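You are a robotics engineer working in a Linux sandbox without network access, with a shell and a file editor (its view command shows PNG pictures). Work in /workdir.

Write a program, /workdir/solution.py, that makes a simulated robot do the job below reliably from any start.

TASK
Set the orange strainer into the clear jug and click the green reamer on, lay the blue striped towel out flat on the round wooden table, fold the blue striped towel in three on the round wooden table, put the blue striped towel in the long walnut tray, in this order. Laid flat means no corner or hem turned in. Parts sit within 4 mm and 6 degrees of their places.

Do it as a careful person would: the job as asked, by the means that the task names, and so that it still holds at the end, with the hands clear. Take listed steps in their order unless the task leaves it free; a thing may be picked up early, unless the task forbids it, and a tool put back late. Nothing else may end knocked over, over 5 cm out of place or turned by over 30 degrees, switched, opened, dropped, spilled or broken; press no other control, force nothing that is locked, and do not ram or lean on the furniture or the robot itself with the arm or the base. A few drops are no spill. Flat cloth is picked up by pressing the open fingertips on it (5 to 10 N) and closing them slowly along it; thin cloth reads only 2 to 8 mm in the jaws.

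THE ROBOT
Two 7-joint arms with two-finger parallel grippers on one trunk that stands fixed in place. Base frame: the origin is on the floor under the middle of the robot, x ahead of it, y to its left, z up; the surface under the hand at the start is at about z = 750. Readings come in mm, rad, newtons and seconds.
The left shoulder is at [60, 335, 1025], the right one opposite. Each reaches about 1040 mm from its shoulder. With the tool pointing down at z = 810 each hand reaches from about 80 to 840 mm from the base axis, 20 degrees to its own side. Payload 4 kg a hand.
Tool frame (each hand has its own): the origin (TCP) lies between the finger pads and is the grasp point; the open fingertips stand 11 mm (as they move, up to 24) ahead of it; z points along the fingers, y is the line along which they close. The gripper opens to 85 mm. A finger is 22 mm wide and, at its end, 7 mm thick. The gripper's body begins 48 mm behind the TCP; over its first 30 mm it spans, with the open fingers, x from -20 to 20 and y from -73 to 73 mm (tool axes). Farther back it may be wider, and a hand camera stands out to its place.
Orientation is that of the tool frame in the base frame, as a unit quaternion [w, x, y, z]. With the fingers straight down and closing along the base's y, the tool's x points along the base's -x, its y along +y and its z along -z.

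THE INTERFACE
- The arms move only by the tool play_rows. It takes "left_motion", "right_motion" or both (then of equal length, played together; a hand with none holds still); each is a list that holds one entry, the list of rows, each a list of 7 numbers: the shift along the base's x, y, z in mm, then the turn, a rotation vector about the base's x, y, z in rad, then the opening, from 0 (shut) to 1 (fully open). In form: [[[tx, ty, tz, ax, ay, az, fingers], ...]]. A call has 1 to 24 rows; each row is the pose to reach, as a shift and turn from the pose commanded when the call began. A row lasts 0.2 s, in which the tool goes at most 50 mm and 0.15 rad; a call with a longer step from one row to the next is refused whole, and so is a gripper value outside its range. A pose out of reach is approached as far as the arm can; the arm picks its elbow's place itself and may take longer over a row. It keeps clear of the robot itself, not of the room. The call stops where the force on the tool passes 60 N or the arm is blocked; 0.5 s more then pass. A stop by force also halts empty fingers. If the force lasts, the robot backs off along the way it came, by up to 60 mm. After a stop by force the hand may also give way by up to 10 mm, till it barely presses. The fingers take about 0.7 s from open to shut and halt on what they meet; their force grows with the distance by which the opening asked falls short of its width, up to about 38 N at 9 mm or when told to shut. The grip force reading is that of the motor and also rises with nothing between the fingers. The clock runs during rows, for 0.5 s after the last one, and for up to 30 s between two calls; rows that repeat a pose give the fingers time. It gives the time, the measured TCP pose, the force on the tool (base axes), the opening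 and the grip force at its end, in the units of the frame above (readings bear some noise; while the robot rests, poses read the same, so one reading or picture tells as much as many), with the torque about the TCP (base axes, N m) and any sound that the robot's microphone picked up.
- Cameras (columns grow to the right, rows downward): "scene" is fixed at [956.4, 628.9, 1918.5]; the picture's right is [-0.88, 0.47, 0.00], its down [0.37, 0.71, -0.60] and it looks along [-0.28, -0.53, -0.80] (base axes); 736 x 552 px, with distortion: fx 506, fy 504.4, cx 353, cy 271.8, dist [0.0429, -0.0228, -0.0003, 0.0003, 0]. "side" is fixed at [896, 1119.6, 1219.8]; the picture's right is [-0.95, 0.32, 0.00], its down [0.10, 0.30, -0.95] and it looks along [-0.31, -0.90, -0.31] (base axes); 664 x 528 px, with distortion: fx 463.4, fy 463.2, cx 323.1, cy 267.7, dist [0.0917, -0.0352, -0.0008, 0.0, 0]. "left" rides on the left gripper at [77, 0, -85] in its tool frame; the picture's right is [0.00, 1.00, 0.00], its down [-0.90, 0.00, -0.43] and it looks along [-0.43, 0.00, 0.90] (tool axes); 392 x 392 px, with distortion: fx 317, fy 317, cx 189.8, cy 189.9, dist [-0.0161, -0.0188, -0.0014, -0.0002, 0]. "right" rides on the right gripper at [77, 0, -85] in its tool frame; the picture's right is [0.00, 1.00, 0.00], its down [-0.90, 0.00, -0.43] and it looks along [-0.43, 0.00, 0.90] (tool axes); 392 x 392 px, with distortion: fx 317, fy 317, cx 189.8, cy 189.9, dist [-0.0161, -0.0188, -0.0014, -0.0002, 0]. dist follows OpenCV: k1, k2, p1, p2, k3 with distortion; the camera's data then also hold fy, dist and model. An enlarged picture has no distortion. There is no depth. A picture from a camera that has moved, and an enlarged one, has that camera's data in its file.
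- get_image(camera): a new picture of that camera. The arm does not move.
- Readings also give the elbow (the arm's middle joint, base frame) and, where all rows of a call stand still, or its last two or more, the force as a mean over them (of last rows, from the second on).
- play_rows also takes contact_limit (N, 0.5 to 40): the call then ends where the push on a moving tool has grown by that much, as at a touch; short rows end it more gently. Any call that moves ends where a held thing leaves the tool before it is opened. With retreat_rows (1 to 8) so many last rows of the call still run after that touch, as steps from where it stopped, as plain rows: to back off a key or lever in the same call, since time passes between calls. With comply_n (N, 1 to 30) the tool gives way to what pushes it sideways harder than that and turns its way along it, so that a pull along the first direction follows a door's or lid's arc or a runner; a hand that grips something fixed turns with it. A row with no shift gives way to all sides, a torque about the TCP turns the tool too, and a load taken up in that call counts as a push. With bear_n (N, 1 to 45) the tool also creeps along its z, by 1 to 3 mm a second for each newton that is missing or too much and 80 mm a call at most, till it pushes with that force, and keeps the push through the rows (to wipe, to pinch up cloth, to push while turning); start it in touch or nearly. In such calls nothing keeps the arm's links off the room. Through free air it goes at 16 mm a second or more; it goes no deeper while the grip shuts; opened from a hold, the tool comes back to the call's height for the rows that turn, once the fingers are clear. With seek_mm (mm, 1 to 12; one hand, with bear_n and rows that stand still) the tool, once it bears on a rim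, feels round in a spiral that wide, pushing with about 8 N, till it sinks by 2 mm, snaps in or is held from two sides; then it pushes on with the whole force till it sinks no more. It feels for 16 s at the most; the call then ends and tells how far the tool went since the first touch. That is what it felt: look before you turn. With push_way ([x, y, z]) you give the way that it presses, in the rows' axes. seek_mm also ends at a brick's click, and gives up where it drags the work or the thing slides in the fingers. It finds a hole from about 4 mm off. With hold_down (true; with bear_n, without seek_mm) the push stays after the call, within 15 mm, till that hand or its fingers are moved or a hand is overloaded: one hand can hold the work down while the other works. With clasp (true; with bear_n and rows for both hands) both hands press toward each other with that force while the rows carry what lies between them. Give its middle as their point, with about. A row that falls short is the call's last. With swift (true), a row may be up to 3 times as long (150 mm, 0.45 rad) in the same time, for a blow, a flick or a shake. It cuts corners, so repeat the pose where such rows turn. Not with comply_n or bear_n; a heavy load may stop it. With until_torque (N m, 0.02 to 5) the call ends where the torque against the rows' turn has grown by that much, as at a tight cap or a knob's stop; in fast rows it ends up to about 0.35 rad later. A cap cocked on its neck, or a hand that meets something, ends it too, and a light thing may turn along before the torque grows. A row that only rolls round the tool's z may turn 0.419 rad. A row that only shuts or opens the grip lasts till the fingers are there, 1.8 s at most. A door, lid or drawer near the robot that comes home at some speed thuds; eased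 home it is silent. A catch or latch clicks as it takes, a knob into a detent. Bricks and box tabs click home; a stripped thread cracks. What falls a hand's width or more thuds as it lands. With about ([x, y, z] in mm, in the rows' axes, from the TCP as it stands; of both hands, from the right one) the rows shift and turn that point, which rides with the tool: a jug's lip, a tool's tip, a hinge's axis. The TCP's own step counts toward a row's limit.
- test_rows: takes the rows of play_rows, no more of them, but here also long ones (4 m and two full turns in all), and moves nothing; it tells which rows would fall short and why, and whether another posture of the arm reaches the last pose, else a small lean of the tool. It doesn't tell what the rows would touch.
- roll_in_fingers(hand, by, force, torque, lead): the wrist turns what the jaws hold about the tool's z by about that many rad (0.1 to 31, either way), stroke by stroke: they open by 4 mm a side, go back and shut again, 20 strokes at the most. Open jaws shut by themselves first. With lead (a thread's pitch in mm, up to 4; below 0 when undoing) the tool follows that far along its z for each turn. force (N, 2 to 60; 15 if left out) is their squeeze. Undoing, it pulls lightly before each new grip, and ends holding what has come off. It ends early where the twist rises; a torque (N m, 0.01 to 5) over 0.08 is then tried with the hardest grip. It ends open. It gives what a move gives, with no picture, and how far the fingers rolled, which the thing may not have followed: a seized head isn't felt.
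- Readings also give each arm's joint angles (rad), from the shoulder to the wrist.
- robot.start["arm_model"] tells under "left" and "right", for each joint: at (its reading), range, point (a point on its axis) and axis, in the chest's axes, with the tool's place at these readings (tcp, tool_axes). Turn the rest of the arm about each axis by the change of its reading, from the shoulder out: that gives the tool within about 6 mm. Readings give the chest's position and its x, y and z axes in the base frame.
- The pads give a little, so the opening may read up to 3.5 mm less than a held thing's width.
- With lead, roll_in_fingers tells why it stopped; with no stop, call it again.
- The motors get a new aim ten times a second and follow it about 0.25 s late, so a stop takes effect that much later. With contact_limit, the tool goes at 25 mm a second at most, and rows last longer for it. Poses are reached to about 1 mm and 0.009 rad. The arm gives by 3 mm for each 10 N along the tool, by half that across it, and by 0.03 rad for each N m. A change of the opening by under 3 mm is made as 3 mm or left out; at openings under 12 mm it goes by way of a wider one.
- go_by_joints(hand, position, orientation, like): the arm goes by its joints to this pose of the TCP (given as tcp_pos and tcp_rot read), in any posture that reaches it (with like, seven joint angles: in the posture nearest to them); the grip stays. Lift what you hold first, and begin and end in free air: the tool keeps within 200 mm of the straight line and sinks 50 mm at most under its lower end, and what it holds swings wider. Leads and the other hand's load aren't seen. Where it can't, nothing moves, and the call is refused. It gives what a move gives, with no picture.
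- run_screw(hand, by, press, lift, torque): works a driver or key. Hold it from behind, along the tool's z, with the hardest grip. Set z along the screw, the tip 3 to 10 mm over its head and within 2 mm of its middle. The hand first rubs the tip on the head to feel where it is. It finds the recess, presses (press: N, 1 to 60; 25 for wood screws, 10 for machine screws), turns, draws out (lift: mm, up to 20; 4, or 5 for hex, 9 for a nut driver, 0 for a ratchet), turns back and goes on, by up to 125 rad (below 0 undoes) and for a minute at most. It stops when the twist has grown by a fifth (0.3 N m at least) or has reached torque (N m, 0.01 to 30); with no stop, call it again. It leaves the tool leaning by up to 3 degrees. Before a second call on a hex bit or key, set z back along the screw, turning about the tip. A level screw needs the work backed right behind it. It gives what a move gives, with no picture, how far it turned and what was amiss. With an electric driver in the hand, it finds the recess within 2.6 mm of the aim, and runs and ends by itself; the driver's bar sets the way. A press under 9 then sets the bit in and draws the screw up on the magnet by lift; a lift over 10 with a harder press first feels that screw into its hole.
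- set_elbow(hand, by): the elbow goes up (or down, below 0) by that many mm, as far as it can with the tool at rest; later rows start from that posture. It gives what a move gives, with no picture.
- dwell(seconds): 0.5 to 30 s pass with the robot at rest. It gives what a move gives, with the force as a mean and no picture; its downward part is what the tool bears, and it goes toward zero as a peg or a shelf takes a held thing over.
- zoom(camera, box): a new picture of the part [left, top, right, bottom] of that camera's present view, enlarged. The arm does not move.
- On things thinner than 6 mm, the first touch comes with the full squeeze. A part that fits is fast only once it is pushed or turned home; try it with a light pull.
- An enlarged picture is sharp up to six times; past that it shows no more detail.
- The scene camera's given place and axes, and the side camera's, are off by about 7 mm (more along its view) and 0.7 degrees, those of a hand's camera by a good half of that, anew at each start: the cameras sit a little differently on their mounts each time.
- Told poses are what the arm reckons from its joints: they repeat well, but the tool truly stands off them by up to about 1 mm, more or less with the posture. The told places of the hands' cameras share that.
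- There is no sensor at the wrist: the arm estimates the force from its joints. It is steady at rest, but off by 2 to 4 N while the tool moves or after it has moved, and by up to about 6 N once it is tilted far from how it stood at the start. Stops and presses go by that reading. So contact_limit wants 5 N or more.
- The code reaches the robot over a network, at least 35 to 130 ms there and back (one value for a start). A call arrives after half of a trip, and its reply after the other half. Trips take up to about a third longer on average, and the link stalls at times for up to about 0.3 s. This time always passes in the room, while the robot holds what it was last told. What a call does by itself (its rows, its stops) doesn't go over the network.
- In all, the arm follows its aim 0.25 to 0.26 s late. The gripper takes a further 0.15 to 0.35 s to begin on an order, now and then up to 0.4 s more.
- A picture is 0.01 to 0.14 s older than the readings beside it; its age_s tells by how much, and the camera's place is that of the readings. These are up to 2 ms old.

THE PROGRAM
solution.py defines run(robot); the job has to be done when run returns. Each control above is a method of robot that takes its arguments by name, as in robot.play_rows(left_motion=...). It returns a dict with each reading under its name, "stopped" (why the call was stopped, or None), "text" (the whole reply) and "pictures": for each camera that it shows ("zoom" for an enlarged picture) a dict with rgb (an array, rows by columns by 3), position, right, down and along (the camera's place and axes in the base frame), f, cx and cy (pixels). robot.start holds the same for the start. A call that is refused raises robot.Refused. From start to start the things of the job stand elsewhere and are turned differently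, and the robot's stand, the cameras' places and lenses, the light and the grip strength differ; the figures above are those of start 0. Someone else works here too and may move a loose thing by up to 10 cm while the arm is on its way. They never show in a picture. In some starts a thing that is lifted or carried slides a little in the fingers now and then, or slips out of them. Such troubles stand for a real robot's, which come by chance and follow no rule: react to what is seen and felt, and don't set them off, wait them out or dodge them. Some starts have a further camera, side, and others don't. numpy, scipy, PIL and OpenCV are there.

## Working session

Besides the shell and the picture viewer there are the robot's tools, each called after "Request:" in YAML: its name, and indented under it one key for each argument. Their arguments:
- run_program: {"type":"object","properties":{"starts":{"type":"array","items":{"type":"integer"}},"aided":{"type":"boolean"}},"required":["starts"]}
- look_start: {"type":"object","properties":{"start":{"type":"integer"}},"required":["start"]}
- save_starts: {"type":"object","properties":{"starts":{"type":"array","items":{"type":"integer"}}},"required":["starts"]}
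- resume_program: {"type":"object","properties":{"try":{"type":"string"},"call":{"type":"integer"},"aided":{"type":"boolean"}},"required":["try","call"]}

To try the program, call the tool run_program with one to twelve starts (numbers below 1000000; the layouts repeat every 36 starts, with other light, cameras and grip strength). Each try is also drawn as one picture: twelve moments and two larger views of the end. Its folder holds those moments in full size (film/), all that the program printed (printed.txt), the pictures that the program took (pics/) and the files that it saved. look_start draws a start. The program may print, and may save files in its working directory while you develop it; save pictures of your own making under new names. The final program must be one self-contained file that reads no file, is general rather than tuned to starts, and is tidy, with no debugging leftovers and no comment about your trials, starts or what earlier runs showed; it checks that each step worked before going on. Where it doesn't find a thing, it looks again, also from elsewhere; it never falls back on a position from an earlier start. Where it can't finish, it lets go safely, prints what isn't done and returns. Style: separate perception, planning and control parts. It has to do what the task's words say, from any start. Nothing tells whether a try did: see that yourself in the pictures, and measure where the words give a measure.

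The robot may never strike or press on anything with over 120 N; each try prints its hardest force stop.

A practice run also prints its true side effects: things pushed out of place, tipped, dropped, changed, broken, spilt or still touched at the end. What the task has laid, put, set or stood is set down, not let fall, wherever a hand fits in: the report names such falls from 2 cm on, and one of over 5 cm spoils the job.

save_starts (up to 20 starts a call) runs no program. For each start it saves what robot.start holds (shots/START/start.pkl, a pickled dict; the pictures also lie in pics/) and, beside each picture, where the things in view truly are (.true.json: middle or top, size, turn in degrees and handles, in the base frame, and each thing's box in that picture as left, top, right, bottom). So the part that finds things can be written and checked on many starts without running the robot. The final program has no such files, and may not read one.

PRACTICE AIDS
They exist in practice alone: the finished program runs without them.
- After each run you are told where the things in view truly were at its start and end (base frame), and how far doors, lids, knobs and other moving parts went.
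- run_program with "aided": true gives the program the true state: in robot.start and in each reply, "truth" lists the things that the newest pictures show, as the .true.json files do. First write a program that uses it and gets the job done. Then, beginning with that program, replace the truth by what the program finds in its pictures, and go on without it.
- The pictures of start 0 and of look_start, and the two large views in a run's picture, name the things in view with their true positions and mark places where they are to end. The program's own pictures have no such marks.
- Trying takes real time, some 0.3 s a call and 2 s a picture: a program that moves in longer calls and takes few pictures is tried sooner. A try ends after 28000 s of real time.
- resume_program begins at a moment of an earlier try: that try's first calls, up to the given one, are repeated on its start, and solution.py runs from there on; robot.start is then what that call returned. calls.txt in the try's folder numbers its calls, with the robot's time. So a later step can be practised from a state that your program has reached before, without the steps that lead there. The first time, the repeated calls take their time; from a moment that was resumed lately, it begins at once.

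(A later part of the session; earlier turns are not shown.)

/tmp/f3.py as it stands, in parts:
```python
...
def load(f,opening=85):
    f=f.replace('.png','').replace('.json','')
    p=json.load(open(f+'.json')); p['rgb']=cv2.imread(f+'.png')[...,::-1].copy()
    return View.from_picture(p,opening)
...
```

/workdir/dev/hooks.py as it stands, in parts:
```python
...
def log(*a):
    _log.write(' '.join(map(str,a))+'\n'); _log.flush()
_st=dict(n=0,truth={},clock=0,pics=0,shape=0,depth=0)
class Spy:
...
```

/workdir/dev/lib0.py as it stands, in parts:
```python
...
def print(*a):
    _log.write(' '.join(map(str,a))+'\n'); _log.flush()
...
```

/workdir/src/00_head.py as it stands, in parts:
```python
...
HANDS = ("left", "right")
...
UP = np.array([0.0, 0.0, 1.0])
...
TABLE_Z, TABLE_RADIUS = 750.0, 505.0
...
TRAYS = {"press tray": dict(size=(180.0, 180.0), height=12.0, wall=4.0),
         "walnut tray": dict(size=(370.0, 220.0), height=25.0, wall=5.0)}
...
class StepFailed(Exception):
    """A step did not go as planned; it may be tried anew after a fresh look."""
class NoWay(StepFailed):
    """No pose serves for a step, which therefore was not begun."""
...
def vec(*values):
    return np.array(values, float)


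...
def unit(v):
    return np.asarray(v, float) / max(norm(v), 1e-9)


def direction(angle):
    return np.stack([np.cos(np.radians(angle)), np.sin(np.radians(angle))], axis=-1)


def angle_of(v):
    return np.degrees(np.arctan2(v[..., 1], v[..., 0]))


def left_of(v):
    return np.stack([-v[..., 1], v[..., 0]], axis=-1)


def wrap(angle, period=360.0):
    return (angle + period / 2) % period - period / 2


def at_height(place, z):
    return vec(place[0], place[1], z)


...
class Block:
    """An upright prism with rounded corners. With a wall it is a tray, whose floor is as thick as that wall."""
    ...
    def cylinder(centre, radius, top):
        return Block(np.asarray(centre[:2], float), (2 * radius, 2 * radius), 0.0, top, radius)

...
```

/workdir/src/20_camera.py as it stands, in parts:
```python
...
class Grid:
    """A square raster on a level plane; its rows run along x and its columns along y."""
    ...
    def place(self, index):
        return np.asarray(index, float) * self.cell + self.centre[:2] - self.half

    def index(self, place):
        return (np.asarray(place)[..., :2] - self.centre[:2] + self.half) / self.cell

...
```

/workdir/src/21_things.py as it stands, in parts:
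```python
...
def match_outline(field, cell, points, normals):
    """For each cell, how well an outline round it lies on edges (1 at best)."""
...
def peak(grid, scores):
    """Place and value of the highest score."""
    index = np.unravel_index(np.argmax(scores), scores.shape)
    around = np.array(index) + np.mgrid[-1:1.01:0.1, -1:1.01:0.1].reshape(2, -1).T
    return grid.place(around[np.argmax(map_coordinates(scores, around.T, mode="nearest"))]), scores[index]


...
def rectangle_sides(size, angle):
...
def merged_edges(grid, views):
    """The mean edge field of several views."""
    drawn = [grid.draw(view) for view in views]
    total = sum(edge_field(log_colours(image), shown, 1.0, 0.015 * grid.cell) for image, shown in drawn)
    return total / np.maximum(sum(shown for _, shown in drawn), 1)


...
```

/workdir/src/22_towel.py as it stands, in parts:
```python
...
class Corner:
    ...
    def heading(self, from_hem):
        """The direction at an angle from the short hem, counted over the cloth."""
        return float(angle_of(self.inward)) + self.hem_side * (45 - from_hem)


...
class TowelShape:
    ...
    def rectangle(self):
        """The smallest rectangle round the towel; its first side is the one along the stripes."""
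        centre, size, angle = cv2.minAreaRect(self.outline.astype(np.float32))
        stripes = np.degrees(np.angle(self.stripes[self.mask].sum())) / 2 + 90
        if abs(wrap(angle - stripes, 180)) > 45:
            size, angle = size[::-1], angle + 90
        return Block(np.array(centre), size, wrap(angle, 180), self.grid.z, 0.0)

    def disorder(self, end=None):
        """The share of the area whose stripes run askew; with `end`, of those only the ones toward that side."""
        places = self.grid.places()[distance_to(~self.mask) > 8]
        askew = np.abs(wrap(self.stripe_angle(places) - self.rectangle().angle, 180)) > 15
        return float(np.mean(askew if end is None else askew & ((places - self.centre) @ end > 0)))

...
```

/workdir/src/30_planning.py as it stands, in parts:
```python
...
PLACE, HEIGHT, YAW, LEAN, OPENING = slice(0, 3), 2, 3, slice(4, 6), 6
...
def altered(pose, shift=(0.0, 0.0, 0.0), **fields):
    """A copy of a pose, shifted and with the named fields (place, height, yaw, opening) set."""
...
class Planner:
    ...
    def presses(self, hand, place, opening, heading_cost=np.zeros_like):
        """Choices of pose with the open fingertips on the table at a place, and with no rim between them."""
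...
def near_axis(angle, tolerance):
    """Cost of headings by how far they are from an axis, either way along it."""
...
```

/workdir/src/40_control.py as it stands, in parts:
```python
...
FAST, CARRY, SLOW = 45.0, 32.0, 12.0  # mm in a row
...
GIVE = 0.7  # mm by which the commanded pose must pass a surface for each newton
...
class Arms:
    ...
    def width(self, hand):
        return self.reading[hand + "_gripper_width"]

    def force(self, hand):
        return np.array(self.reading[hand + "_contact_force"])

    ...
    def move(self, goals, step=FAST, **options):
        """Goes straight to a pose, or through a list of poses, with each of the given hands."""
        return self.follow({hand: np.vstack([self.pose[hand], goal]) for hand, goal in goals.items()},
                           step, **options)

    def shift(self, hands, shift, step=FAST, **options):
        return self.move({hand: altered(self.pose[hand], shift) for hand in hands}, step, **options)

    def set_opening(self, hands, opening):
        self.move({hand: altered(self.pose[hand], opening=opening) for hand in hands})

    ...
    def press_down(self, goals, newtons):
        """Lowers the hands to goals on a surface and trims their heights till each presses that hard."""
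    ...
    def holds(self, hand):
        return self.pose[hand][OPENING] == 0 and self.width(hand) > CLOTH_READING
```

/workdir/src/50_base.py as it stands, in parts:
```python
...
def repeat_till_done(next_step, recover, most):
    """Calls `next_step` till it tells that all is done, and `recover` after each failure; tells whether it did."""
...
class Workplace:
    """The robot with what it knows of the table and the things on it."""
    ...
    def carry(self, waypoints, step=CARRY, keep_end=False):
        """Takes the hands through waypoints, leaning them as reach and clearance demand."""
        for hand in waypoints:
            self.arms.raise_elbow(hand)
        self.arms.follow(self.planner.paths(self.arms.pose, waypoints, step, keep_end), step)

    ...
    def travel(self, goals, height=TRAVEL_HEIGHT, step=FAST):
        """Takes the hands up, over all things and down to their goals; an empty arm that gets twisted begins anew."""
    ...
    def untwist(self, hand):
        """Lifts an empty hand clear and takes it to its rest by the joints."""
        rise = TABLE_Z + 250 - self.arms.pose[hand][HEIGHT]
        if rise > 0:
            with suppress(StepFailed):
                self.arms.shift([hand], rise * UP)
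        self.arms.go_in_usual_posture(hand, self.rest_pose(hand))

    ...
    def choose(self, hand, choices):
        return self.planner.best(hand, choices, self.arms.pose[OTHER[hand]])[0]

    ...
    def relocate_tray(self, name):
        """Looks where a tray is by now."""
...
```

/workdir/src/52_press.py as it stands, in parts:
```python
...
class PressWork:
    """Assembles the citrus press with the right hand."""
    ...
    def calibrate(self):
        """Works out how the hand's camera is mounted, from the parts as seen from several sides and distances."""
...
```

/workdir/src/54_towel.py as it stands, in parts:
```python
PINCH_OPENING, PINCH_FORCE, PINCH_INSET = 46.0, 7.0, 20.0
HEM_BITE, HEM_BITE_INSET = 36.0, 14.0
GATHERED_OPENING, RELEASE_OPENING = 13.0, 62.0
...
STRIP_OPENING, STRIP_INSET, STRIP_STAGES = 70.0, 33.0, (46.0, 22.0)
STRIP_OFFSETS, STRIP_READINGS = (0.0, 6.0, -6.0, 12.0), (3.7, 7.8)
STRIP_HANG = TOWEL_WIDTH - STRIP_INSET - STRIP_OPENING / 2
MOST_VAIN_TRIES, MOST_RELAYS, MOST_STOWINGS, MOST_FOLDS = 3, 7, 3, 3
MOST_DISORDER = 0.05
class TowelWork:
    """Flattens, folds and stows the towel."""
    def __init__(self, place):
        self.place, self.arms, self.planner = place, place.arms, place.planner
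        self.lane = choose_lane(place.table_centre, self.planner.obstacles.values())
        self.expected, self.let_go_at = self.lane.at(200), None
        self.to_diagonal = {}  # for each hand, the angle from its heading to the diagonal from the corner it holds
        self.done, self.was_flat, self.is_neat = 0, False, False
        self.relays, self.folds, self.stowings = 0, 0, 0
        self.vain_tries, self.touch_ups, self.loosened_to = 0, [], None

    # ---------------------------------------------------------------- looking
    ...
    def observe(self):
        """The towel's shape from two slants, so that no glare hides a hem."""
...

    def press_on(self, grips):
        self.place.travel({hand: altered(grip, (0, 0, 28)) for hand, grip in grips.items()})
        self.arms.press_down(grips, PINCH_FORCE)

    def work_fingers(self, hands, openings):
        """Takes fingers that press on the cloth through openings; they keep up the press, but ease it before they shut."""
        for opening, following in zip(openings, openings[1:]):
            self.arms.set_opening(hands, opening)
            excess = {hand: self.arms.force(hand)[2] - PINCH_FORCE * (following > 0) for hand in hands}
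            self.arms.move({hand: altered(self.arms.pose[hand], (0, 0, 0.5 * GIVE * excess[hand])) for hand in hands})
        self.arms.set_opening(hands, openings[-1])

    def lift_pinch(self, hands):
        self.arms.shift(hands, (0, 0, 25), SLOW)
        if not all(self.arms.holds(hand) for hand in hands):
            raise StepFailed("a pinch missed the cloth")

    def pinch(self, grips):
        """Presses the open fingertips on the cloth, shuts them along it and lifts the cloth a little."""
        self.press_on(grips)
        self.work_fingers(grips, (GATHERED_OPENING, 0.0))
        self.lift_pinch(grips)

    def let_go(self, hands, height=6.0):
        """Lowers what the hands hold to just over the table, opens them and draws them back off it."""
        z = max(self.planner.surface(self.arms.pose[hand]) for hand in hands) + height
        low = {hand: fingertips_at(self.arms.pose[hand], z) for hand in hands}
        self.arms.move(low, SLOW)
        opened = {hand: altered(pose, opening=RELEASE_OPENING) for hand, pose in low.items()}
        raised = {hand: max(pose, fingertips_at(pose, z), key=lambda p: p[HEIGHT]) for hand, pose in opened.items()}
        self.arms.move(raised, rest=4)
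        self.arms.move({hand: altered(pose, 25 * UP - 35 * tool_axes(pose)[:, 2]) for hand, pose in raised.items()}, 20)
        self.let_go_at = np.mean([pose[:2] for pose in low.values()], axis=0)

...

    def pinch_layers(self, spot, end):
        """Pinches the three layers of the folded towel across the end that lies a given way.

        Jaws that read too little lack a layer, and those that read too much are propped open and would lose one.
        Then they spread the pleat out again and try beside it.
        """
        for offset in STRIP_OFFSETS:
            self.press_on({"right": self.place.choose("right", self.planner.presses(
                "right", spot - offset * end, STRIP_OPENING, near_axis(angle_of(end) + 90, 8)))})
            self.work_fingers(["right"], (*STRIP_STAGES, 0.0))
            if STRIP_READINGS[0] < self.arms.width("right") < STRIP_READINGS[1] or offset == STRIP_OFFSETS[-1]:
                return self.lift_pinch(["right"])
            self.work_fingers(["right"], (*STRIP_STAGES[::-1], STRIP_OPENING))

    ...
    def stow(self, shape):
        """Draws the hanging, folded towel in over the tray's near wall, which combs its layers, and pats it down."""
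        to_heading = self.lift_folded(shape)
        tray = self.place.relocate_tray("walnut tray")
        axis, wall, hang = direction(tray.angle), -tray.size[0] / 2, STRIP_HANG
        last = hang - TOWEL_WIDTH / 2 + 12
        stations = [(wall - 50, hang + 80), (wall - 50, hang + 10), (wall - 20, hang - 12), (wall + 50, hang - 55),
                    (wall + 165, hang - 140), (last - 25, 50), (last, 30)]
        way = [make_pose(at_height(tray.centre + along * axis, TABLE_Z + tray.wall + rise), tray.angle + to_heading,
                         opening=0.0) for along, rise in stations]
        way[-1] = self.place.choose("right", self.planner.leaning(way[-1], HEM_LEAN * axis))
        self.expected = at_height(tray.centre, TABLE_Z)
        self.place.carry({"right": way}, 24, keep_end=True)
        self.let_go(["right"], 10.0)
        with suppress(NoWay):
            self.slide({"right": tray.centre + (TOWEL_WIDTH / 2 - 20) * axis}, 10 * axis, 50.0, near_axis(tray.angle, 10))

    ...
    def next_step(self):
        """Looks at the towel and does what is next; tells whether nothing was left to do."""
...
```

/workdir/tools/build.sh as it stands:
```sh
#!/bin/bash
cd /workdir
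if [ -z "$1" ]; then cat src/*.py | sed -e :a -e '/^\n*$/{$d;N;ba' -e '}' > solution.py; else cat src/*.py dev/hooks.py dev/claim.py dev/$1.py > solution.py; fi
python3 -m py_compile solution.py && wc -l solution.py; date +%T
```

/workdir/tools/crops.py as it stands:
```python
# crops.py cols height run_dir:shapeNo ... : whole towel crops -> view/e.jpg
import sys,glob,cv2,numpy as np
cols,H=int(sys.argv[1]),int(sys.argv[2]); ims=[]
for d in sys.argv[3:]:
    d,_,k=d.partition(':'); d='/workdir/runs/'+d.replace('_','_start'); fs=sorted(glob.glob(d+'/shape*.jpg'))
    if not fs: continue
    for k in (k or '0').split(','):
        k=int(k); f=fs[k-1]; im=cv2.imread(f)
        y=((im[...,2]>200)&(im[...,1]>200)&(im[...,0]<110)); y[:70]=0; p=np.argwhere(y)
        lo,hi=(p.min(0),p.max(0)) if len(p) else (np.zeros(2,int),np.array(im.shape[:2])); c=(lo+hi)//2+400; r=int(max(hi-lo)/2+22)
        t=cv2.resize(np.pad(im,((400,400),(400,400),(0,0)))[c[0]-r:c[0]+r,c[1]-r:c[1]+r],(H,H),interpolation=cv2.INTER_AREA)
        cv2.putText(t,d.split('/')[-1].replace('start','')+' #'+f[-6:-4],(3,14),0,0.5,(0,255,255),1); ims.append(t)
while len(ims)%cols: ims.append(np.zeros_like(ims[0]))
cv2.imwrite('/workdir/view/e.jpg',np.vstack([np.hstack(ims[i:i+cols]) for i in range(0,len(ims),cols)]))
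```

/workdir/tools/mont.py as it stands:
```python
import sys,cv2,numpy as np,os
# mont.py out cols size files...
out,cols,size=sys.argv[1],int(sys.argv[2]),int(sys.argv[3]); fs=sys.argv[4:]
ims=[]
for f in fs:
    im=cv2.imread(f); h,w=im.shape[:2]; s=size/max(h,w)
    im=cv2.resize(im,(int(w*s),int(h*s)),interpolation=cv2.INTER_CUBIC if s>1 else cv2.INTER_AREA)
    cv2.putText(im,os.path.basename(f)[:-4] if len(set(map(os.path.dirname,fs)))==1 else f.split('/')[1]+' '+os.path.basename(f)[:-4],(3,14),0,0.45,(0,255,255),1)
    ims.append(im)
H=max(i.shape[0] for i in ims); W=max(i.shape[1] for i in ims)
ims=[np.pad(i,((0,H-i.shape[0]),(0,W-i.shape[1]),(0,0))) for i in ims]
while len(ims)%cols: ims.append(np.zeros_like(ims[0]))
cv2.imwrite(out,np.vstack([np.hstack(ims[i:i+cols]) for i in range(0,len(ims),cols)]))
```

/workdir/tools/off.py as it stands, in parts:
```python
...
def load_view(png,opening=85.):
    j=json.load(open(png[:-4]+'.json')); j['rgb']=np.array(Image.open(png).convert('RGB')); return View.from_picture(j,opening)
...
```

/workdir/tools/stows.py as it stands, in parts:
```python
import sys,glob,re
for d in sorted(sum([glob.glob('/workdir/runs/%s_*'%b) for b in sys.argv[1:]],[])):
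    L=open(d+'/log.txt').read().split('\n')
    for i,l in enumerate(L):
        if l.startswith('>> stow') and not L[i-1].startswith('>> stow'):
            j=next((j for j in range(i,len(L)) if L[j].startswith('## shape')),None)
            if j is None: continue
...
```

```bash
cd /workdir && grep WIDTHS runs/077_*/log.txt; python3 tools/folds.py 077; python3 tools/seq.py 077 x; python3 tools/crops.py 8 200 077_0:-3,-2,-1,0 077_1:-3,-2,-1,0 077_2:-3,-2,-1,0 077_3:-3,-2,-1,0 077_4:-3,-2,-1,0 077_7:-3,-2,-1,0 077_12:-3,-2,-1,0 077_13:-3,-2,-1,0 077_24:-3,-2,-1,0 077_35:-3,-2,-1,0
```

```text
runs/077_start0/log.txt:WIDTHS 0:5.1 0:12.8 12:4.8 6:6.1 -6:6.1 6:6.4
runs/077_start1/log.txt:WIDTHS 0:6.5 0:9.1 12:7.5 6:6.0 -6:6.5 6:9.6
runs/077_start12/log.txt:WIDTHS 0:7.7 0:10.5 6:8.0 12:14.0 -6:8.4 0:14.0
runs/077_start13/log.txt:WIDTHS 0:11.1 0:4.9 -6:5.1 6:5.9 12:6.5 12:6.8
runs/077_start16/log.txt:WIDTHS 0:4.8 0:9.6 -6:10.4 6:8.8 12:8.8 12:11.2
runs/077_start2/log.txt:WIDTHS 0:6.0 0:7.6 6:8.8 12:12.8 -6:9.2 0:7.6
runs/077_start24/log.txt:WIDTHS 0:6.0 0:6.0 -6:8.0 6:9.2 12:8.0 12:6.8
runs/077_start29/log.txt:WIDTHS 0:8.8 0:7.2 12:7.2 6:9.2 -6:11.2 6:14.8
runs/077_start3/log.txt:WIDTHS 0:8.0 0:10.8 6:8.8 12:10.8 -6:8.8 0:12.0
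runs/077_start35/log.txt:WIDTHS 0:7.1 0:8.0 -6:5.2 6:8.8 12:8.0 12:11.1
runs/077_start4/log.txt:WIDTHS 0:4.1 0:9.9 6:6.7 12:7.2 -6:8.4 0:6.7
runs/077_start7/log.txt:WIDTHS 0:6.8 0:4.4 12:8.5 6:6.5 -6:6.5 6:8.8
077_start0 447x298 -> 151x306 near 352 -> -4, far 138 pinch 296 end 13 ['2.9 g7', '2.4 g10']
077_start1 450x300 -> 154x306 near 304 -> -5, far 140 pinch 294 end 13 ['2.9 g7', '1.6 g38']
077_start12 451x301 -> 154x306 near 408 -> -2, far 148 pinch 296 end 13 ['2.8 g4', '2.8 g8']
077_start13 452x300 -> 151x302 near 459 -> -6, far 140 pinch 295 end 12 ['2.7 g8', '2.7 g9']
077_start16 450x300 -> 152x315 near 406 -> -6, far 144 pinch 297 end 14 ['1.6 g31', '2.4 g13']
077_start2 447x300 -> 157x308 near 416 -> -4, far 149 pinch 294 end 11 ['2.0 g34', '2.8 g6']
077_start24 447x298 -> 154x302 near 460 -> -4, far 144 pinch 296 end 11 ['2.4 g29', '2.8 g5']
077_start29 451x300 -> 160x304 near 309 -> -6, far 150 pinch 300 end 17 ['2.8 g4', '2.8 g4']
077_start3 445x300 -> 156x299 near 402 -> -6, far 143 pinch 291 end 8 ['1.6 g22', '2.8 g4']
077_start35 447x299 -> 153x314 near 372 -> -17, far 128 pinch 283 end 0 ['2.1 g42', '2.3 g42']
077_start4 448x298 -> 159x302 near 456 -> -14, far 143 pinch 290 end 8 ['2.3 g42', '2.3 g42']
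077_start7 450x300 -> 157x304 near 356 -> -10, far 143 pinch 293 end 11 ['2.7 g10', '2.4 g43']
077_start0 1 loosen #2 A0.53 | IN #3 g10/54 pull #4 g7/75 FOLD #5 A0.33 151x306 d0.001 STOW #6 A0.31 151x297 d0.001 #7 A0.26 #8 A0.26 #9 A0.23 STOP DONE 2 378.9
077_start1 1 loosen #2 A0.53 | IN #3 g19/38 pull #4 g10/73 FOLD #5 A0.33 154x306 d0.007 STOW #6 A0.31 158x297 d0.013 #7 A0.23 #8 A0.23 #9 A0.20 STOP DONE 2 381.7
077_start2 0 loosen #2 A0.54 | IN #3 g14/41 pull #4 g15/0 #5 g15/41 stroke (noway) stroke (noway) | OUT #6 g11/49 pull #7 g8/57 FOLD #8 A0.33 157x308 d0.009 STOW #9 A0.30 158x287 d0.011 #10 A0.30 160x290 d0.019 #11 A0.23 #12 A0.23 #13 A0.22 STOP DONE 2 474.8
077_start3 0 loosen #2 A0.54 | IN #3 g25/68 pull #4 g10/68 FOLD #5 A0.32 156x299 d0.016 STOW #6 A0.32 159x298 d0.017 #7 A0.24 #8 A0.20 STOP DONE 2 371.4
077_start4 0 loosen #2 A0.55 | IN #3 g23/0 pull #4 g18/0 stroke #5 g13/58 FOLD #6 A0.34 159x302 d0.037 STOW #7 A0.32 159x299 d0.001 #8 A0.32 160x292 d0.005 #9 A0.25 #10 A0.24 #11 A0.24 STOP DONE 2 399.0
077_start7 1 loosen #2 A0.53 | IN #3 g21/48 pull #4 g12/49 stroke #5 g8/65 FOLD #6 A0.34 157x304 d0.000 STOW #7 A0.32 159x295 d0.001 #8 A0.24 #9 A0.26 STOP DONE 2 386.2
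077_start12 0 loosen #2 A0.54 | IN #3 g17/72 pull #4 g14/73 FOLD #5 A0.34 154x306 d0.000 STOW #6 A0.33 158x297 d0.000 #7 A0.32 157x297 d0.003 #8 A0.24 #9 A0.23 #10 A0.17 STOP DONE 2 376.5
077_start13 2 loosen #2 A0.55 | IN #3 g11/47 pull #4 g9/58 FOLD #5 A0.32 151x302 d0.002 STOW #6 A0.31 154x301 d0.005 #7 A0.31 152x299 d0.003 #8 A0.25 #9 A0.25 #10 A0.26 STOP DONE 2 395.3
077_start16 2 loosen #2 A0.54 | IN #3 g7/67 pull #4 g6/65 FOLD #5 A0.34 152x315 d0.022 STOW #6 A0.31 154x303 d0.010 #7 A0.24 (noway) <the right hand finds no way to [ 675. -556.> #8 A0.14 STOP DONE 2 373.6
077_start24 2 loosen #2 A0.54 | IN #3 g11/64 pull #4 g7/68 FOLD #5 A0.34 154x302 d0.000 STOW #6 A0.31 159x282 d0.003 #7 A0.26 #8 A0.26 #9 A0.25 STOP DONE 2 385.7
077_start29 1 loosen #2 A0.53 | IN #3 g14/67 pull #4 g15/69 stroke #5 g9/68 stroke (noway) | OUT #6 g7/72 pull #7 g6/66 FOLD #8 A0.35 160x304 d0.000 STOW #9 A0.34 163x295 d0.014 #10 A0.34 162x297 d0.023 #11 A0.25 #12 A0.24 #13 A0.20 STOP DONE 2 469.8
077_start35 2 loosen #2 A0.54 | IN #3 g12/60 FOLD #4 A0.34 153x314 d0.040 STOW #5 A0.34 158x307 d0.027 #6 A0.27 158x273 d0.181 #7 A0.26 #8 A0.28 157x275 d0.147S STOP DONE 2 342.5
```

View /workdir/view/e.jpg

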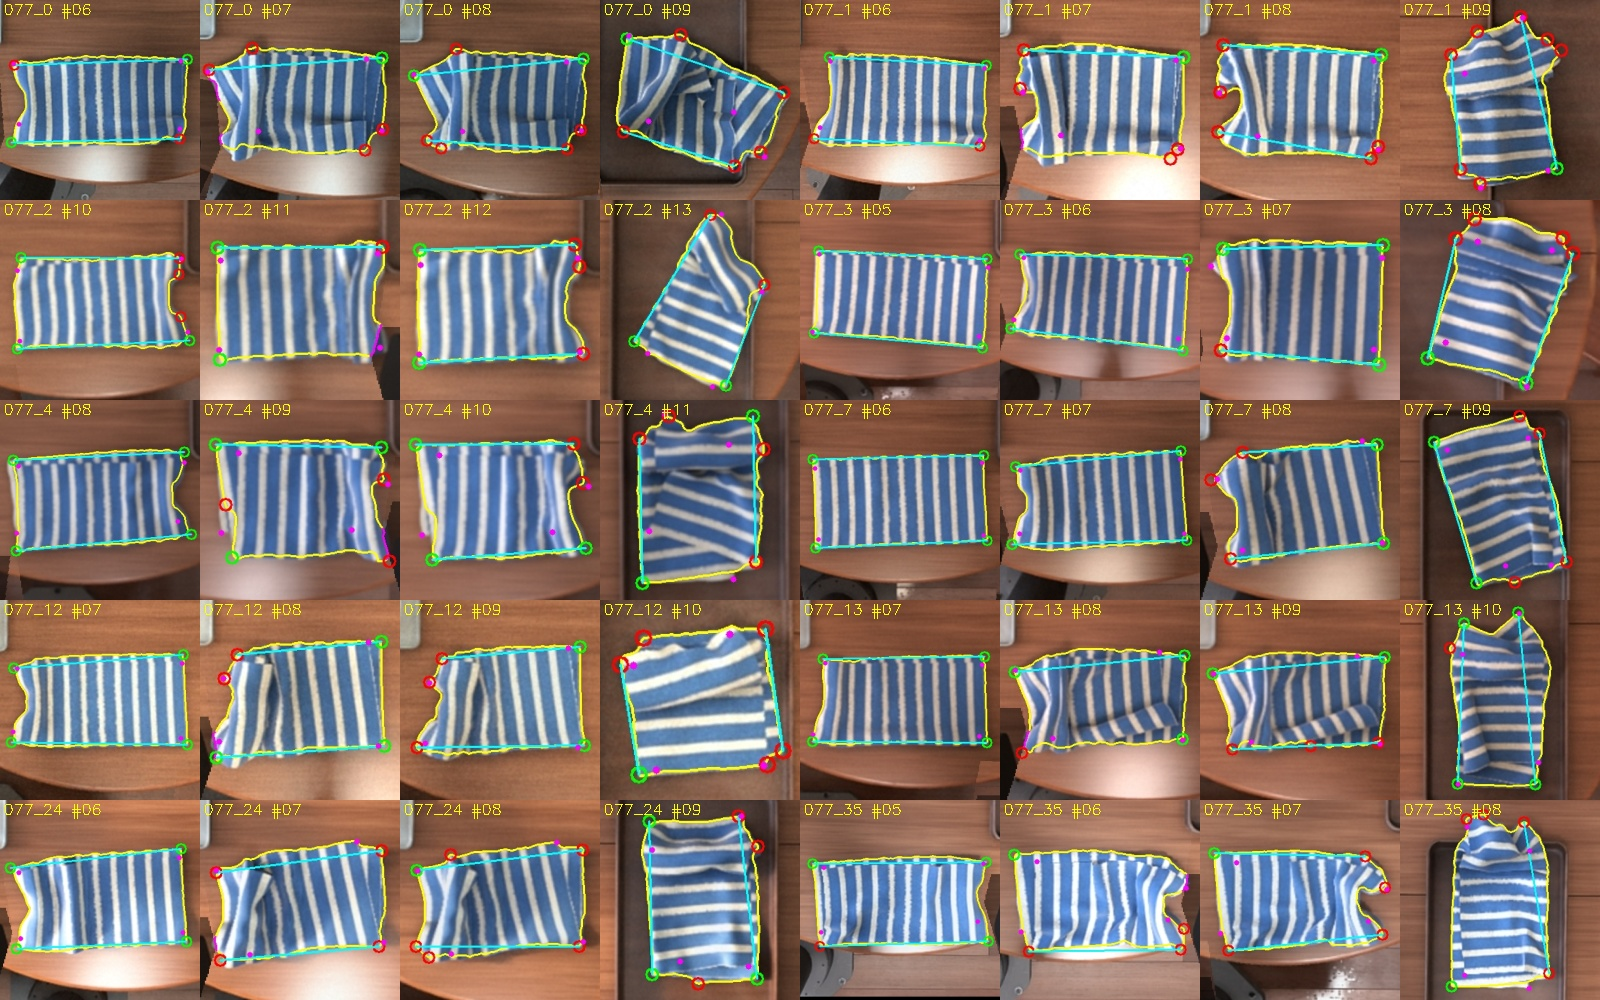

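```bash
cd /workdir && grep -n "STRIP_OPENING, \|STRIP_INSET *=\|STRIP_OPENING *=" src_bak_*/5*.py dev/*.py | grep "= " | cut -c1-220; ls -d runs/* | sed 's/_start.*//' | uniq | tr '\n' ' ' | tail -c 400; echo; for b in $(seq 44 75); do python3 tools/stows.py 0$b 2>/dev/null; done | awk '{printf "%s %s %s %s %s |", $1,$2,$4,$5,($6 ~ /^d/)?$6:""; for(i=NF-6;i<=NF;i++) printf " %s",$i; print ""}' | cut -c1-130 | tail -130
```

```text
src_bak_0135/54_towel.py:11:STRIP_OPENING, STRIP_INSET, STRIP_STAGES = 70.0, 33.0, (46.0, 22.0)
src_bak_0335/54_towel.py:11:STRIP_OPENING, STRIP_INSET, STRIP_STAGES = 70.0, 33.0, (46.0, 22.0)
src_bak_0500/54_towel.py:12:STRIP_OPENING, STRIP_INSET, STRIP_STAGES = 70.0, 33.0, (46.0, 22.0)
src_bak_1915/54_towel.py:9:STRIP_OPENING, STRIP_INSET, STRIP_STAGES = 70.0, 32.0, (46.0, 22.0)
src_bak_2035/54_towel.py:12:STRIP_OPENING, STRIP_INSET, STRIP_STAGES = 70.0, 32.0, (46.0, 22.0)
src_bak_2325/54_towel.py:10:STRIP_OPENING, STRIP_INSET, STRIP_STAGES = 70.0, 33.0, (46.0, 22.0)
033 runs/034 runs/035 runs/036 runs/037 runs/038 runs/039 runs/040 runs/041 runs/042 runs/043 runs/044 runs/045 runs/046 runs/047 runs/048 runs/049 runs/050 runs/051 runs/052 runs/053 runs/054 runs/055 runs/056 runs/057 runs/058 runs/059 runs/060 runs/061 runs/062 runs/063 runs/064 runs/065 runs/066 runs/067 runs/068 runs/069 runs/070 runs/071 runs/072 runs/073 runs/074 runs/075 runs/076 runs/077 
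048_start12 159x320 A0.332 173x308  | 19.6/7 4.5/7 3.8/0 3.8/-2 3.8/0 3.8/-0 3.8/0
048_start4 170x312 A0.309 161x297  | 21.2/6 8.1/10 7.5/-1 7.5/-2 7.5/2 4.1/2 4.1/2
052_start0 157x305 A0.317 159x298  | 22.4/6 4.8/8 4.8/-3 4.8/-3 4.8/-2 4.8/-1 4.8/-0
052_start1 154x308 A0.314 165x293  | 20.0/6 4.4/5 3.9/-1 3.9/0 3.9/1 3.9/1 3.9/-0
052_start24 154x300 A0.323 161x297  | 20.8/5 4.4/7 4.4/2 4.4/-0 4.4/0 4.4/1 4.4/-0
052_start29 162x306 A0.310 158x292  | 22.8/6 6.8/8 6.4/1 6.4/0 6.4/1 6.4/1 6.4/1
052_start3 159x297 A0.311 159x292  | 22.4/6 6.8/6 6.0/-2 6.0/-3 6.0/-3 5.2/-1 5.2/-2
052_start7 161x305 A0.299 161x283  | 22.1/6 6.1/5 6.1/-2 6.1/0 6.1/-1 5.1/0 5.1/0
057_start200 162x304 A0.328 157x312  | 19.9/6 4.8/5 4.3/-1 4.3/-1 4.3/-1 4.3/0 4.1/-0
057_start217 163x305 A0.311 161x280  | 22.1/6 6.4/6 6.4/-0 6.4/-1 6.4/1 6.4/0 6.1/-0
057_start245 157x302 A0.309 169x310  | 19.1/3 4.0/5 4.0/1 4.0/0 4.0/-0 4.0/1 4.0/2
057_start256 164x303 A0.334 171x314  | 21.1/8 6.0/9 5.5/-2 5.5/-3 5.5/-1 5.5/-0 5.3/-3
057_start295 155x308 A0.312 159x295  | 22.4/4 6.3/6 5.2/-2 5.2/-1 5.2/-1 5.2/-1 5.2/-1
057_start311 150x306 A0.273 190x267  | 22.0/7 10.7/8 10.4/1 10.4/0 10.4/-1 2.0/1 2.0/0
058_start1 160x305 A0.301 194x338  | 18.7/7 10.9/8 10.4/1 10.4/-1 9.9/0 9.9/2 9.9/2
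058_start29 159x307 A0.315 160x301  | 4.0/8 24.0/3 42.0/4 64.8/3 64.8/2 84.8/3 84.8/2
058_start3 154x304 A0.280 180x332  | 12.0/-0 24.0/-1 42.0/-1 64.8/-1 64.8/-1 84.8/-1 84.8/-2
058_start35 151x313 A0.313 191x316  | 3.1/4 3.1/0 3.1/0 2.7/2 2.7/2 2.7/2 2.7/1
058_start5 150x311 A0.321 181x401  | 2.9/5 2.9/0 2.9/-1 2.9/-0 2.9/0 2.9/1 2.9/0
058_start7 159x298 A0.302 154x294  | 5.1/6 5.1/-0 5.1/-1 4.8/0 4.8/0 4.8/0 4.8/1
059_start0 153x304 A0.287 146x295  | 22.1/5 6.7/6 5.6/-3 5.6/-2 5.6/-2 5.6/-1 5.6/-2
059_start1 157x302 A0.327 160x296  | 20.3/6 5.2/5 5.2/-1 5.2/1 5.2/-1 4.7/3 4.7/1
059_start13 155x306 A0.334 179x309  | 22.4/9 4.9/8 4.9/-0 4.9/0 4.9/1 4.9/1 4.9/2
059_start16 162x306 A0.311 162x295  | 19.6/9 5.2/13 5.2/-2 5.2/-1 5.2/0 5.2/0 4.8/-1
059_start24 166x299 A0.305 166x291  | 25.6/9 4.8/9 4.8/0 4.8/-0 4.8/1 4.8/-0 4.8/3
059_start29 164x307 A0.292 165x277  | 27.6/5 6.8/10 6.4/0 6.4/1 6.4/-0 6.0/0 5.6/2
059_start35 159x317 A0.331 158x307  | 21.6/7 4.8/7 4.8/2 4.8/1 4.4/-0 4.4/4 4.4/3
059_start4 153x302 A0.314 156x297  | 20.3/7 5.5/6 5.5/-2 5.5/-2 5.5/-0 5.2/1 5.2/-1
059_start5 164x302 A0.349 182x293  | 26.0/4 6.8/11 6.4/-1 6.4/-1 6.4/-0 6.0/0 6.0/1
061_start0 162x303 A0.315 160x292  | 22.1/5 6.4/6 6.1/-2 6.1/-3 6.1/-2 6.1/-2 5.1/-2
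061_start16 151x310 A0.341 160x305  | 19.2/4 4.4/4 4.0/-2 4.0/-2 4.0/-1 4.0/-0 4.0/-2
061_start2 159x304 A0.312 159x299  | 20.4/6 6.4/6 6.0/-1 6.0/-0 5.2/0 5.2/-0 5.2/-2
061_start24 149x319 A0.313 160x307  | 20.8/10 5.2/7 5.2/-1 5.2/-1 4.8/1 4.8/-0 4.8/1
061_start3 157x304 A0.325 160x293  | 22.0/5 5.6/6 5.2/-3 5.2/-3 5.2/-2 5.2/-2 4.8/-2
061_start4 173x312 A0.365 176x298  | 20.3/7 4.1/6 4.1/-1 4.1/-1 4.1/-0 4.1/-0 4.1/1
061_start5 161x302 A0.317 157x294  | 22.0/4 5.6/6 5.6/0 5.6/0 5.6/-1 5.2/-1 5.2/-0
061_start7 165x302 A0.341 168x296  | 20.7/6 4.4/6 4.4/-0 4.4/0 4.4/1 4.4/1 4.4/1
066_start0 157x305 A0.331 159x306  | 22.1/4 4.8/5 4.8/-3 4.8/-2 4.8/-1 4.5/-1 4.5/-2
066_start1 153x304 A0.323 163x305  | 20.3/6 6.8/6 6.8/-2 6.8/0 6.8/-0 6.5/3 6.5/0
066_start12 171x317 A0.321 162x303  | 14.3/7 7.7/10 6.6/0 6.6/-1 5.9/-2 4.9/1 4.9/1
066_start35 148x310 A0.334 171x314  | 19.5/5 4.0/7 4.0/1 4.0/1 4.0/1 4.0/4 4.0/3
066_start7 161x304 A0.283 147x292  | 21.8/5 4.4/4 4.4/0 4.4/-1 4.4/1 4.4/0 4.1/0
068_start1 r A0.352 169x309 d0.000 | 20.8/6 6.8/8 4.4/1 4.4/2 4.4/1 3.9/1 3.9/2
069_start16 r A0.335 158x311 d0.003 | 20.0/8 4.4/9 4.4/-1 4.4/-2 4.4/0 4.4/-0 4.4/0
070_start24 r A0.355 165x321 d0.000 | 22.0/9 4.8/12 4.8/0 4.4/2 4.4/0 4.4/2 4.0/1
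071_start0 157x312 A0.329 159x312 d0.000 | 22.4/6 4.8/8 4.8/-2 4.8/-1 4.8/-2 4.5/-2 4.5/-2
071_start1 163x304 A0.324 157x300 d0.000 | 22.4/4 6.5/8 5.2/0 5.2/1 5.2/2 4.7/1 4.7/1
071_start1 158x306 A0.318 156x296 d0.000 | 20.3/6 6.8/5 6.5/-0 6.5/1 6.0/2 5.2/1 5.2/-0
071_start12 154x308 A0.334 162x306 d0.000 | 22.0/5 8.8/7 5.2/-1 5.2/-1 5.2/-1 4.9/0 4.9/1
071_start13 158x304 A0.337 161x328 d0.008 | 21.6/7 7.6/9 4.3/-1 4.3/-1 4.3/-0 4.3/0 4.3/2
071_start16 151x312 A0.326 155x301 d0.000 | 20.0/4 4.8/6 4.4/-1 4.4/-2 4.4/0 4.4/0 4.4/0
071_start24 155x307 A0.341 159x326 d0.000 | 23.6/8 7.6/10 5.6/-0 5.6/-2 5.6/0 5.6/0 5.6/3
071_start24 155x308 A0.367 210x340 d0.020 | 22.0/6 6.4/9 3.6/2 3.6/2 3.6/-0 3.6/2 3.6/2
071_start29 162x306 A0.347 158x320 d0.000 | 21.6/5 4.8/6 4.8/0 4.8/0 4.8/1 4.8/1 4.8/3
071_start3 155x313 A0.337 157x319 d0.000 | 21.6/7 6.8/6 4.4/-3 4.4/-2 4.4/-3 4.4/-1 4.4/-2
071_start4 160x302 A0.309 158x288 d0.005 | 21.5/6 6.7/8 5.2/-2 5.2/-0 5.2/0 5.2/2 4.9/0
```

```bash
cd /workdir && grep -A22 WIDTHS runs/077_start16/log.txt | cut -c1-220; ls runs/077_start16/pics | grep png | tail -5; f=$(ls runs/077_start16/pics/*right.png | tail -3 | head -1); g=$(ls runs/077_start35/pics/*right.png | tail -3 | head -1); h=$(ls runs/076_start343/pics/*right.png | tail -4 | head -1); python3 tools/mont.py view/m.png 3 392 $f $g $h
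```

```text
WIDTHS 0:4.8 0:9.6 -6:10.4 6:8.8 12:8.8 12:11.2
    157  342.1 n3 | r [ 474.5 -467.5  798.8] F[ 0.3 -0.3 -1.5] w10.8 g31 s13 J-2,38
    158  345.9 n11 | r [ 476.8 -385.9 1094.6] F[ 0.6 -0.1 -2. ] w10.8 g31 s10 J14,15
    159  349.9 n12 | r [ 644.8 -618.8 1125. ] F[ 0.3 -1.  -0.8] w10.4 g31 s25 J-15,40
    161  352.4 n7 | r [ 572.1 -583.8 1246.7] F[-0.8 -0.8 -2.2] w10.4 g32 s19 J-9,23
!! stow: NoWay('the right hand finds no way to [ 675. -556.  785.]')
FAILED the right hand finds no way to [ 675. -556.  785.]
>> put_down_what_is_held call 162 t352
    163  353.7 n1 | l [ 491.6  444.5 1023.8] F[ 0.7 -0.5 -1.9] w85.2 g0 s-2 J-10,20
    164  354.9 n3 | l [ 491.7  444.5 1023.8] F[ 0.7 -0.5 -1.7] w85.2 g0 s-2 J-10,20
    165  358.8 n14 | r [ 516.7 -369.4 1156.3] F[-0.1  0.6  0. ] w10.4 g30 s7 J12,16
    166  362.2 n13 | r [ 726.  -368.6  802. ] F[-0.5 -1.2 -0.5] w10.4 g31 s13 J6,58
>> let_go call 166 t362
    167  363.2 n2 | r [ 727.3 -368.6  783.8] F[-0.2  0.5  5.3] w10.4 g30 s13 J6,60
    168  366.6 n5 | r [ 727.1 -369.1  785. ] F[-0.4 -0.5  0.2] w62.4 g0 s13 J6,60
    169  367.8 n3 | r [ 722.9 -365.3  839.1] F[ 0.1  0.  -1.4] w62.4 g0 s13 J6,55
    170  371.6 n11 | r [ 565.9 -371.6 1198.2] F[1.1 0.8 0.1] w85.2 g0 s2 J1,8
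    172  373.6 n6 | r [ 397.1 -371.3 1177.1] F[-0.4  1.  -0.9] w85.2 g0 s-10 J2,-24
## shape 8 A0.141 185x161 q170x107/59/78 h[] d0.499 cut 0 [([688, -396], -1, 0), ([738, -438], -1, 0), ([785, -425], -1, 0), ([812, -396], 1, 0), ([818, -327], 1, 0), ([772, -281], -1, 0)] T[[631, -370, 752], [694, -378,
STOP
DONE 2 373.6
181_right.png
194_right.png
196_right.png
206_right.png
209_right.png
```

View /workdir/view/m.png

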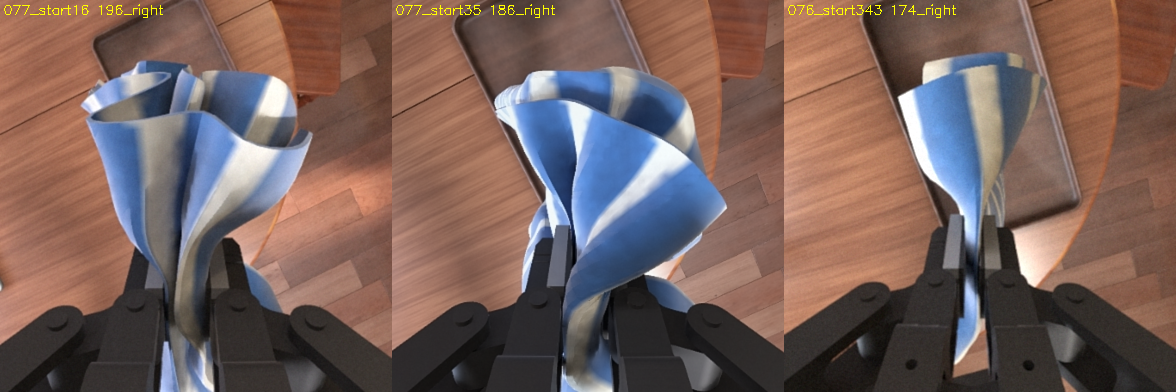

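```bash
cd /workdir && cat > tools/t2.py <<'E'
import sys; sys.path.insert(0,'/workdir/tools')
from off import *
def ft(views, around, reach, size, height, wall):
    grid = Grid(around, reach + size[0] / 2, 3.0, TABLE_Z + height)
    field, rim = merged_edges(grid, views), np.array(size) - wall
    def best_of(angles):
        found = [(*peak(grid, match_outline(field, grid.cell, *rectangle_sides(rim, a))), a) for a in angles]
        return max(found, key=lambda one: one[1])
    rough = best_of(np.arange(0, 180, 4.0))[2]
    return best_of(rough + np.arange(-3, 3.1, 0.75))
for d in sorted(sum([glob.glob('runs/%s_*'%b) for b in sys.argv[1:]],[])):
    L=open(d+'/log.txt').read()
    fs=sorted(glob.glob(d+'/pics/*_right.png')); 
    vs=[load_view(f) for f in fs[1:4]]
    try: C=np.array([t for t in json.load(open(d+'/pics/000_scene.true.json')) if t['name']=='round wooden table'][0]['top'][:2])
    except Exception: C=None
    out=[]
    for f in fs[-4:]:
        v=load_view(f,5.); t=v.position+v.axes[2]*(TABLE_Z-v.position[2])/v.axes[2][2]
        im=v.rgb[330:390,185:205].astype(float)
        held=np.mean(v.rgb[300:390,120:160])<75 and np.mean(v.rgb[300:390,230:270])<75
        if not held: v=load_view(f,85.)
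        p,s,a=ft([v],t+vec(*(unit(t[:2]-v.position[:2])*(110 if held else 0)),0),150,**TRAYS['walnut tray'])
        out.append('%s%s %.2f %.0f'%('H' if held else '-',p.round(),s,wrap(a,180)))
    print(d[5:],*out,sep=' | ')
E
python3 tools/t2.py 076 077
```

```text
076_start329 | H[ 584. -514.] 0.26 20 | -[ 717. -606.] 0.70 0 | -[ 718. -605.] 0.67 0 | -[ 718. -605.] 0.67 0
076_start330 | H[ 726. -452.] 0.39 0 | -[ 727. -452.] 0.68 0 | -[ 715. -452.] 0.64 0 | -[ 727. -452.] 0.68 0
076_start332 | -[ 711. -285.] 0.20 -89 | -[ 711. -286.] 0.22 90 | -[ 659. -269.] 0.52 6 | -[ 653. -298.] 0.53 6
076_start333 | H[ 722. -608.] 0.30 0 | -[ 719. -609.] 0.66 0 | -[ 722. -609.] 0.68 0 | -[ 727. -608.] 0.64 0
076_start334 | H[ 723. -551.] 0.36 0 | -[ 717. -552.] 0.66 0 | -[ 719. -551.] 0.64 0 | -[ 726. -552.] 0.62 0
076_start335 | H[ 652. -559.] 0.33 -2 | -[ 723. -559.] 0.67 0 | -[ 724. -559.] 0.65 0 | -[ 721. -559.] 0.65 -1
076_start336 | -[ 660. -377.] 0.52 5 | -[ 584. -383.] 0.52 5 | -[ 719. -652.] 0.53 0 | -[ 580. -371.] 0.53 5
076_start338 | -[ 713. -249.] 0.51 2 | -[ 633. -223.] 0.53 2 | -[ 702. -227.] 0.52 2 | -[ 625. -229.] 0.53 2
076_start339 | -[ 707. -558.] 0.50 0 | -[ 597. -266.] 0.50 5 | -[ 670. -280.] 0.39 -90 | -[ 446. -265.] 0.36 -87
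076_start341 | H[ 717. -551.] 0.38 0 | -[ 711. -554.] 0.66 0 | -[ 714. -555.] 0.62 0 | -[ 713. -552.] 0.66 0
076_start342 | H[ 719. -603.] 0.35 0 | -[ 715. -606.] 0.72 0 | -[ 717. -605.] 0.70 0 | -[ 715. -603.] 0.66 0
076_start343 | H[ 681. -559.] 0.39 -1 | -[ 683. -558.] 0.70 0 | -[ 677. -558.] 0.72 0 | -[ 682. -559.] 0.67 0
077_start0 | -[ 394. -150.] 0.37 86 | H[ 580. -633.] 0.29 66 | -[ 668. -555.] 0.66 0 | -[ 654. -553.] 0.58 0
077_start1 | -[350.  -1.] 0.39 87 | H[ 580. -377.] 0.22 22 | -[ 623. -453.] 0.39 0 | -[ 624. -452.] 0.39 0
077_start12 | -[ 463. -204.] 0.36 -90 | H[ 724. -676.] 0.24 7 | -[ 728. -661.] 0.70 0 | -[ 730. -660.] 0.68 0
077_start13 | -[ 279. -109.] 0.37 90 | H[ 767. -614.] 0.25 -6 | -[ 773. -509.] 0.69 0 | -[ 772. -509.] 0.61 -1
077_start16 | H[ 648. -685.] 0.23 81 | H[ 675. -653.] 0.28 89 | -[ 727. -657.] 0.38 0 | -[ 714. -367.] 0.34 -90
077_start2 | -[ 609. -342.] 0.35 0 | H[ 665. -590.] 0.27 -30 | -[ 727. -558.] 0.67 -1 | -[ 713. -558.] 0.58 -1
077_start24 | -[ 282. -113.] 0.38 89 | H[ 722. -462.] 0.27 -1 | -[ 776. -463.] 0.75 -1 | -[ 778. -463.] 0.68 0
077_start29 | -[346. -48.] 0.39 -88 | H[ 622. -212.] 0.24 88 | -[ 626. -503.] 0.63 0 | -[ 618. -502.] 0.62 0
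077_start3 | -[ 457. -178.] 0.37 89 | H[ 729. -694.] 0.31 -16 | -[ 724. -607.] 0.38 -1 | -[ 726. -607.] 0.44 -1
077_start35 | -[ 606. -382.] 0.34 90 | H[ 753. -658.] 0.30 0 | -[ 729. -658.] 0.62 -1 | -[ 726. -658.] 0.63 0
077_start4 | -[ 486. -179.] 0.32 -89 | H[ 663. -484.] 0.23 -18 | -[ 767. -506.] 0.70 0 | -[ 749. -507.] 0.62 0
077_start7 | H[ 529. -139.] 0.24 -70 | H[481. -88.] 0.25 -68 | -[ 680. -508.] 0.73 0 | -[ 670. -508.] 0.66 0
```

```bash
cd /workdir && python3 - <<'E'
p='src/54_towel.py'; s=open(p).read()
old=s[s.index('    def press_on(self'):s.index('    def let_go(self')]
new='''    def work_fingers(self, hands, openings):
        """Takes fingers that press on the cloth through openings; they keep up the press, but ease it to shut."""
        for opening, following in zip(openings, openings[1:]):
            self.arms.set_opening(hands, opening)
            excess = {hand: self.arms.force(hand)[2] - PINCH_FORCE * (following > 0) for hand in hands}
            self.arms.move({hand: altered(self.arms.pose[hand], (0, 0, 0.5 * GIVE * excess[hand])) for hand in hands})
        self.arms.set_opening(hands, openings[-1])

    def pinch(self, grips, stages=(GATHERED_OPENING,)):
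        """Presses the open fingertips on the cloth, shuts them by stages and lifts the cloth a little."""
        self.place.travel({hand: altered(grip, (0, 0, 28)) for hand, grip in grips.items()})
        self.arms.press_down(grips, PINCH_FORCE)
        self.work_fingers(grips, (*stages, 0.0))
        self.arms.shift(grips, PINCH_LIFT * UP, SLOW)
        if not all(self.arms.holds(hand) for hand in grips):
            raise StepFailed("a pinch missed the cloth")

'''
s=s.replace(old,new)
old=s[s.index('    def pinch_layers(self'):s.index('        axis, wall, hang =')]
new='''    def pinch_layers(self, outline, end):
        """Pinches the three layers at an end of the folded towel.

        Jaws that read too little lack a layer, and those that read too much are propped open and would lose one.
        Then they spread the cloth out again, which leaves a dent, so that the other end can be tried.
        """
        spot = outline.centre + (outline.size[1] / 2 - STRIP_INSET) * end
        self.pinch({"right": self.place.choose("right", self.planner.presses(
            "right", spot, STRIP_OPENING, near_axis(outline.angle, 8)))}, STRIP_STAGES)
        if not self.dented_end.any() and not STRIP_READINGS[0] < self.arms.width("right") < STRIP_READINGS[1]:
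            self.dented_end = end
            self.arms.shift(["right"], -PINCH_LIFT * UP, SLOW)
            self.work_fingers(["right"], (*STRIP_STAGES[::-1], STRIP_OPENING))
            raise StepFailed("the jaws did not hold all three layers")
        self.dented_end = np.zeros(2)

    def lift_folded(self, shape):
        """Hangs the folded towel from its neater end; returns the angle from that end's way to the hand's heading."""
        outline = shape.rectangle()
        ends = [side * left_of(direction(outline.angle)) for side in (1, -1)]
        for end in sorted(ends, key=lambda end: shape.disorder(end) - 0.004 * end.sum() + end @ self.dented_end):
            with suppress(NoWay):
                self.pinch_layers(outline, end)
                pose = self.arms.pose["right"]
                lifted = altered(pose, place=at_height(outline.centre + 30 * end, TABLE_Z + STRIP_HANG + 90))
                self.place.carry({"right": [altered(pose, (*(-30 * end), 110)), lifted]})
                return 90.0 * np.sign(wrap(pose[YAW] - angle_of(end)))
        raise NoWay("no end of the folded towel is in reach")

    def stow(self, shape):
        """Draws the hanging, folded towel in over the tray's near wall, which combs its layers, and pats it down."""
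        tray = self.place.relocate_tray("walnut tray")
        to_heading = self.lift_folded(shape)
'''
s=s.replace(old,new)
s=s.replace("STRIP_OFFSETS, STRIP_READINGS = (0.0, 6.0, -6.0, 12.0), (3.7, 7.8)\n","STRIP_READINGS = (3.7, 7.8)  # between which the jaws hold all layers of the folded towel\n")
s=s.replace("PINCH_OPENING, PINCH_FORCE, PINCH_INSET = 46.0, 7.0, 20.0","PINCH_OPENING, PINCH_FORCE, PINCH_INSET, PINCH_LIFT = 46.0, 7.0, 20.0, 25.0")
s=s.replace("MOST_STOWINGS, MOST_FOLDS = 3, 7, 3, 3","MOST_STOWINGS, MOST_FOLDS = 3, 7, 4, 3")
s=s.replace("self.vain_tries, self.touch_ups, self.loosened_to = 0, [], None\n","self.vain_tries, self.touch_ups, self.loosened_to, self.dented_end = 0, [], None, np.zeros(2)\n")
open(p,'w').write(s)
E
cat > dev/t16.py <<'E'
def truth_into(w):
    T=_st['truth']; C=np.array(T['round wooden table']['top'])[:2]; w.table_centre=C
    keep={'walnut tray':Block(C+[-112,-275],(370.,220.),0,775,wall=5),'press tray':Block(C+[-177,280],(180.,180.),0,762,wall=4),
        'jug':Block.cylinder(C+[-217,240],32,830),'reamer':Block.cylinder(C+[-217,240],15,860)}
    w.planner.obstacles=dict(keep); PressWork(w).calibrate(); w.planner.obstacles=keep
    return w
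STRIP_READINGS=(50,51)
def run(robot):
    robot=Spy(robot)
    w=Workplace(robot)
    for h in HANDS: w.untwist(h)
    truth_into(w)
    tw=TowelWork(w); log('lane',tw.lane.origin-w.table_centre,tw.lane.angle)
    def step():
        if tw.stowings>=2 or _st['clock']>330 and not tw.done: tw.observe(); log('STOP'); return True
        return tw.next_step()
    repeat_till_done(step,tw.put_down_what_is_held,60); log('DONE',tw.done,_st['clock'])
E
rm -rf dev/claims; tools/build.sh t16
```

```text
2102 solution.py
05:28:43
```

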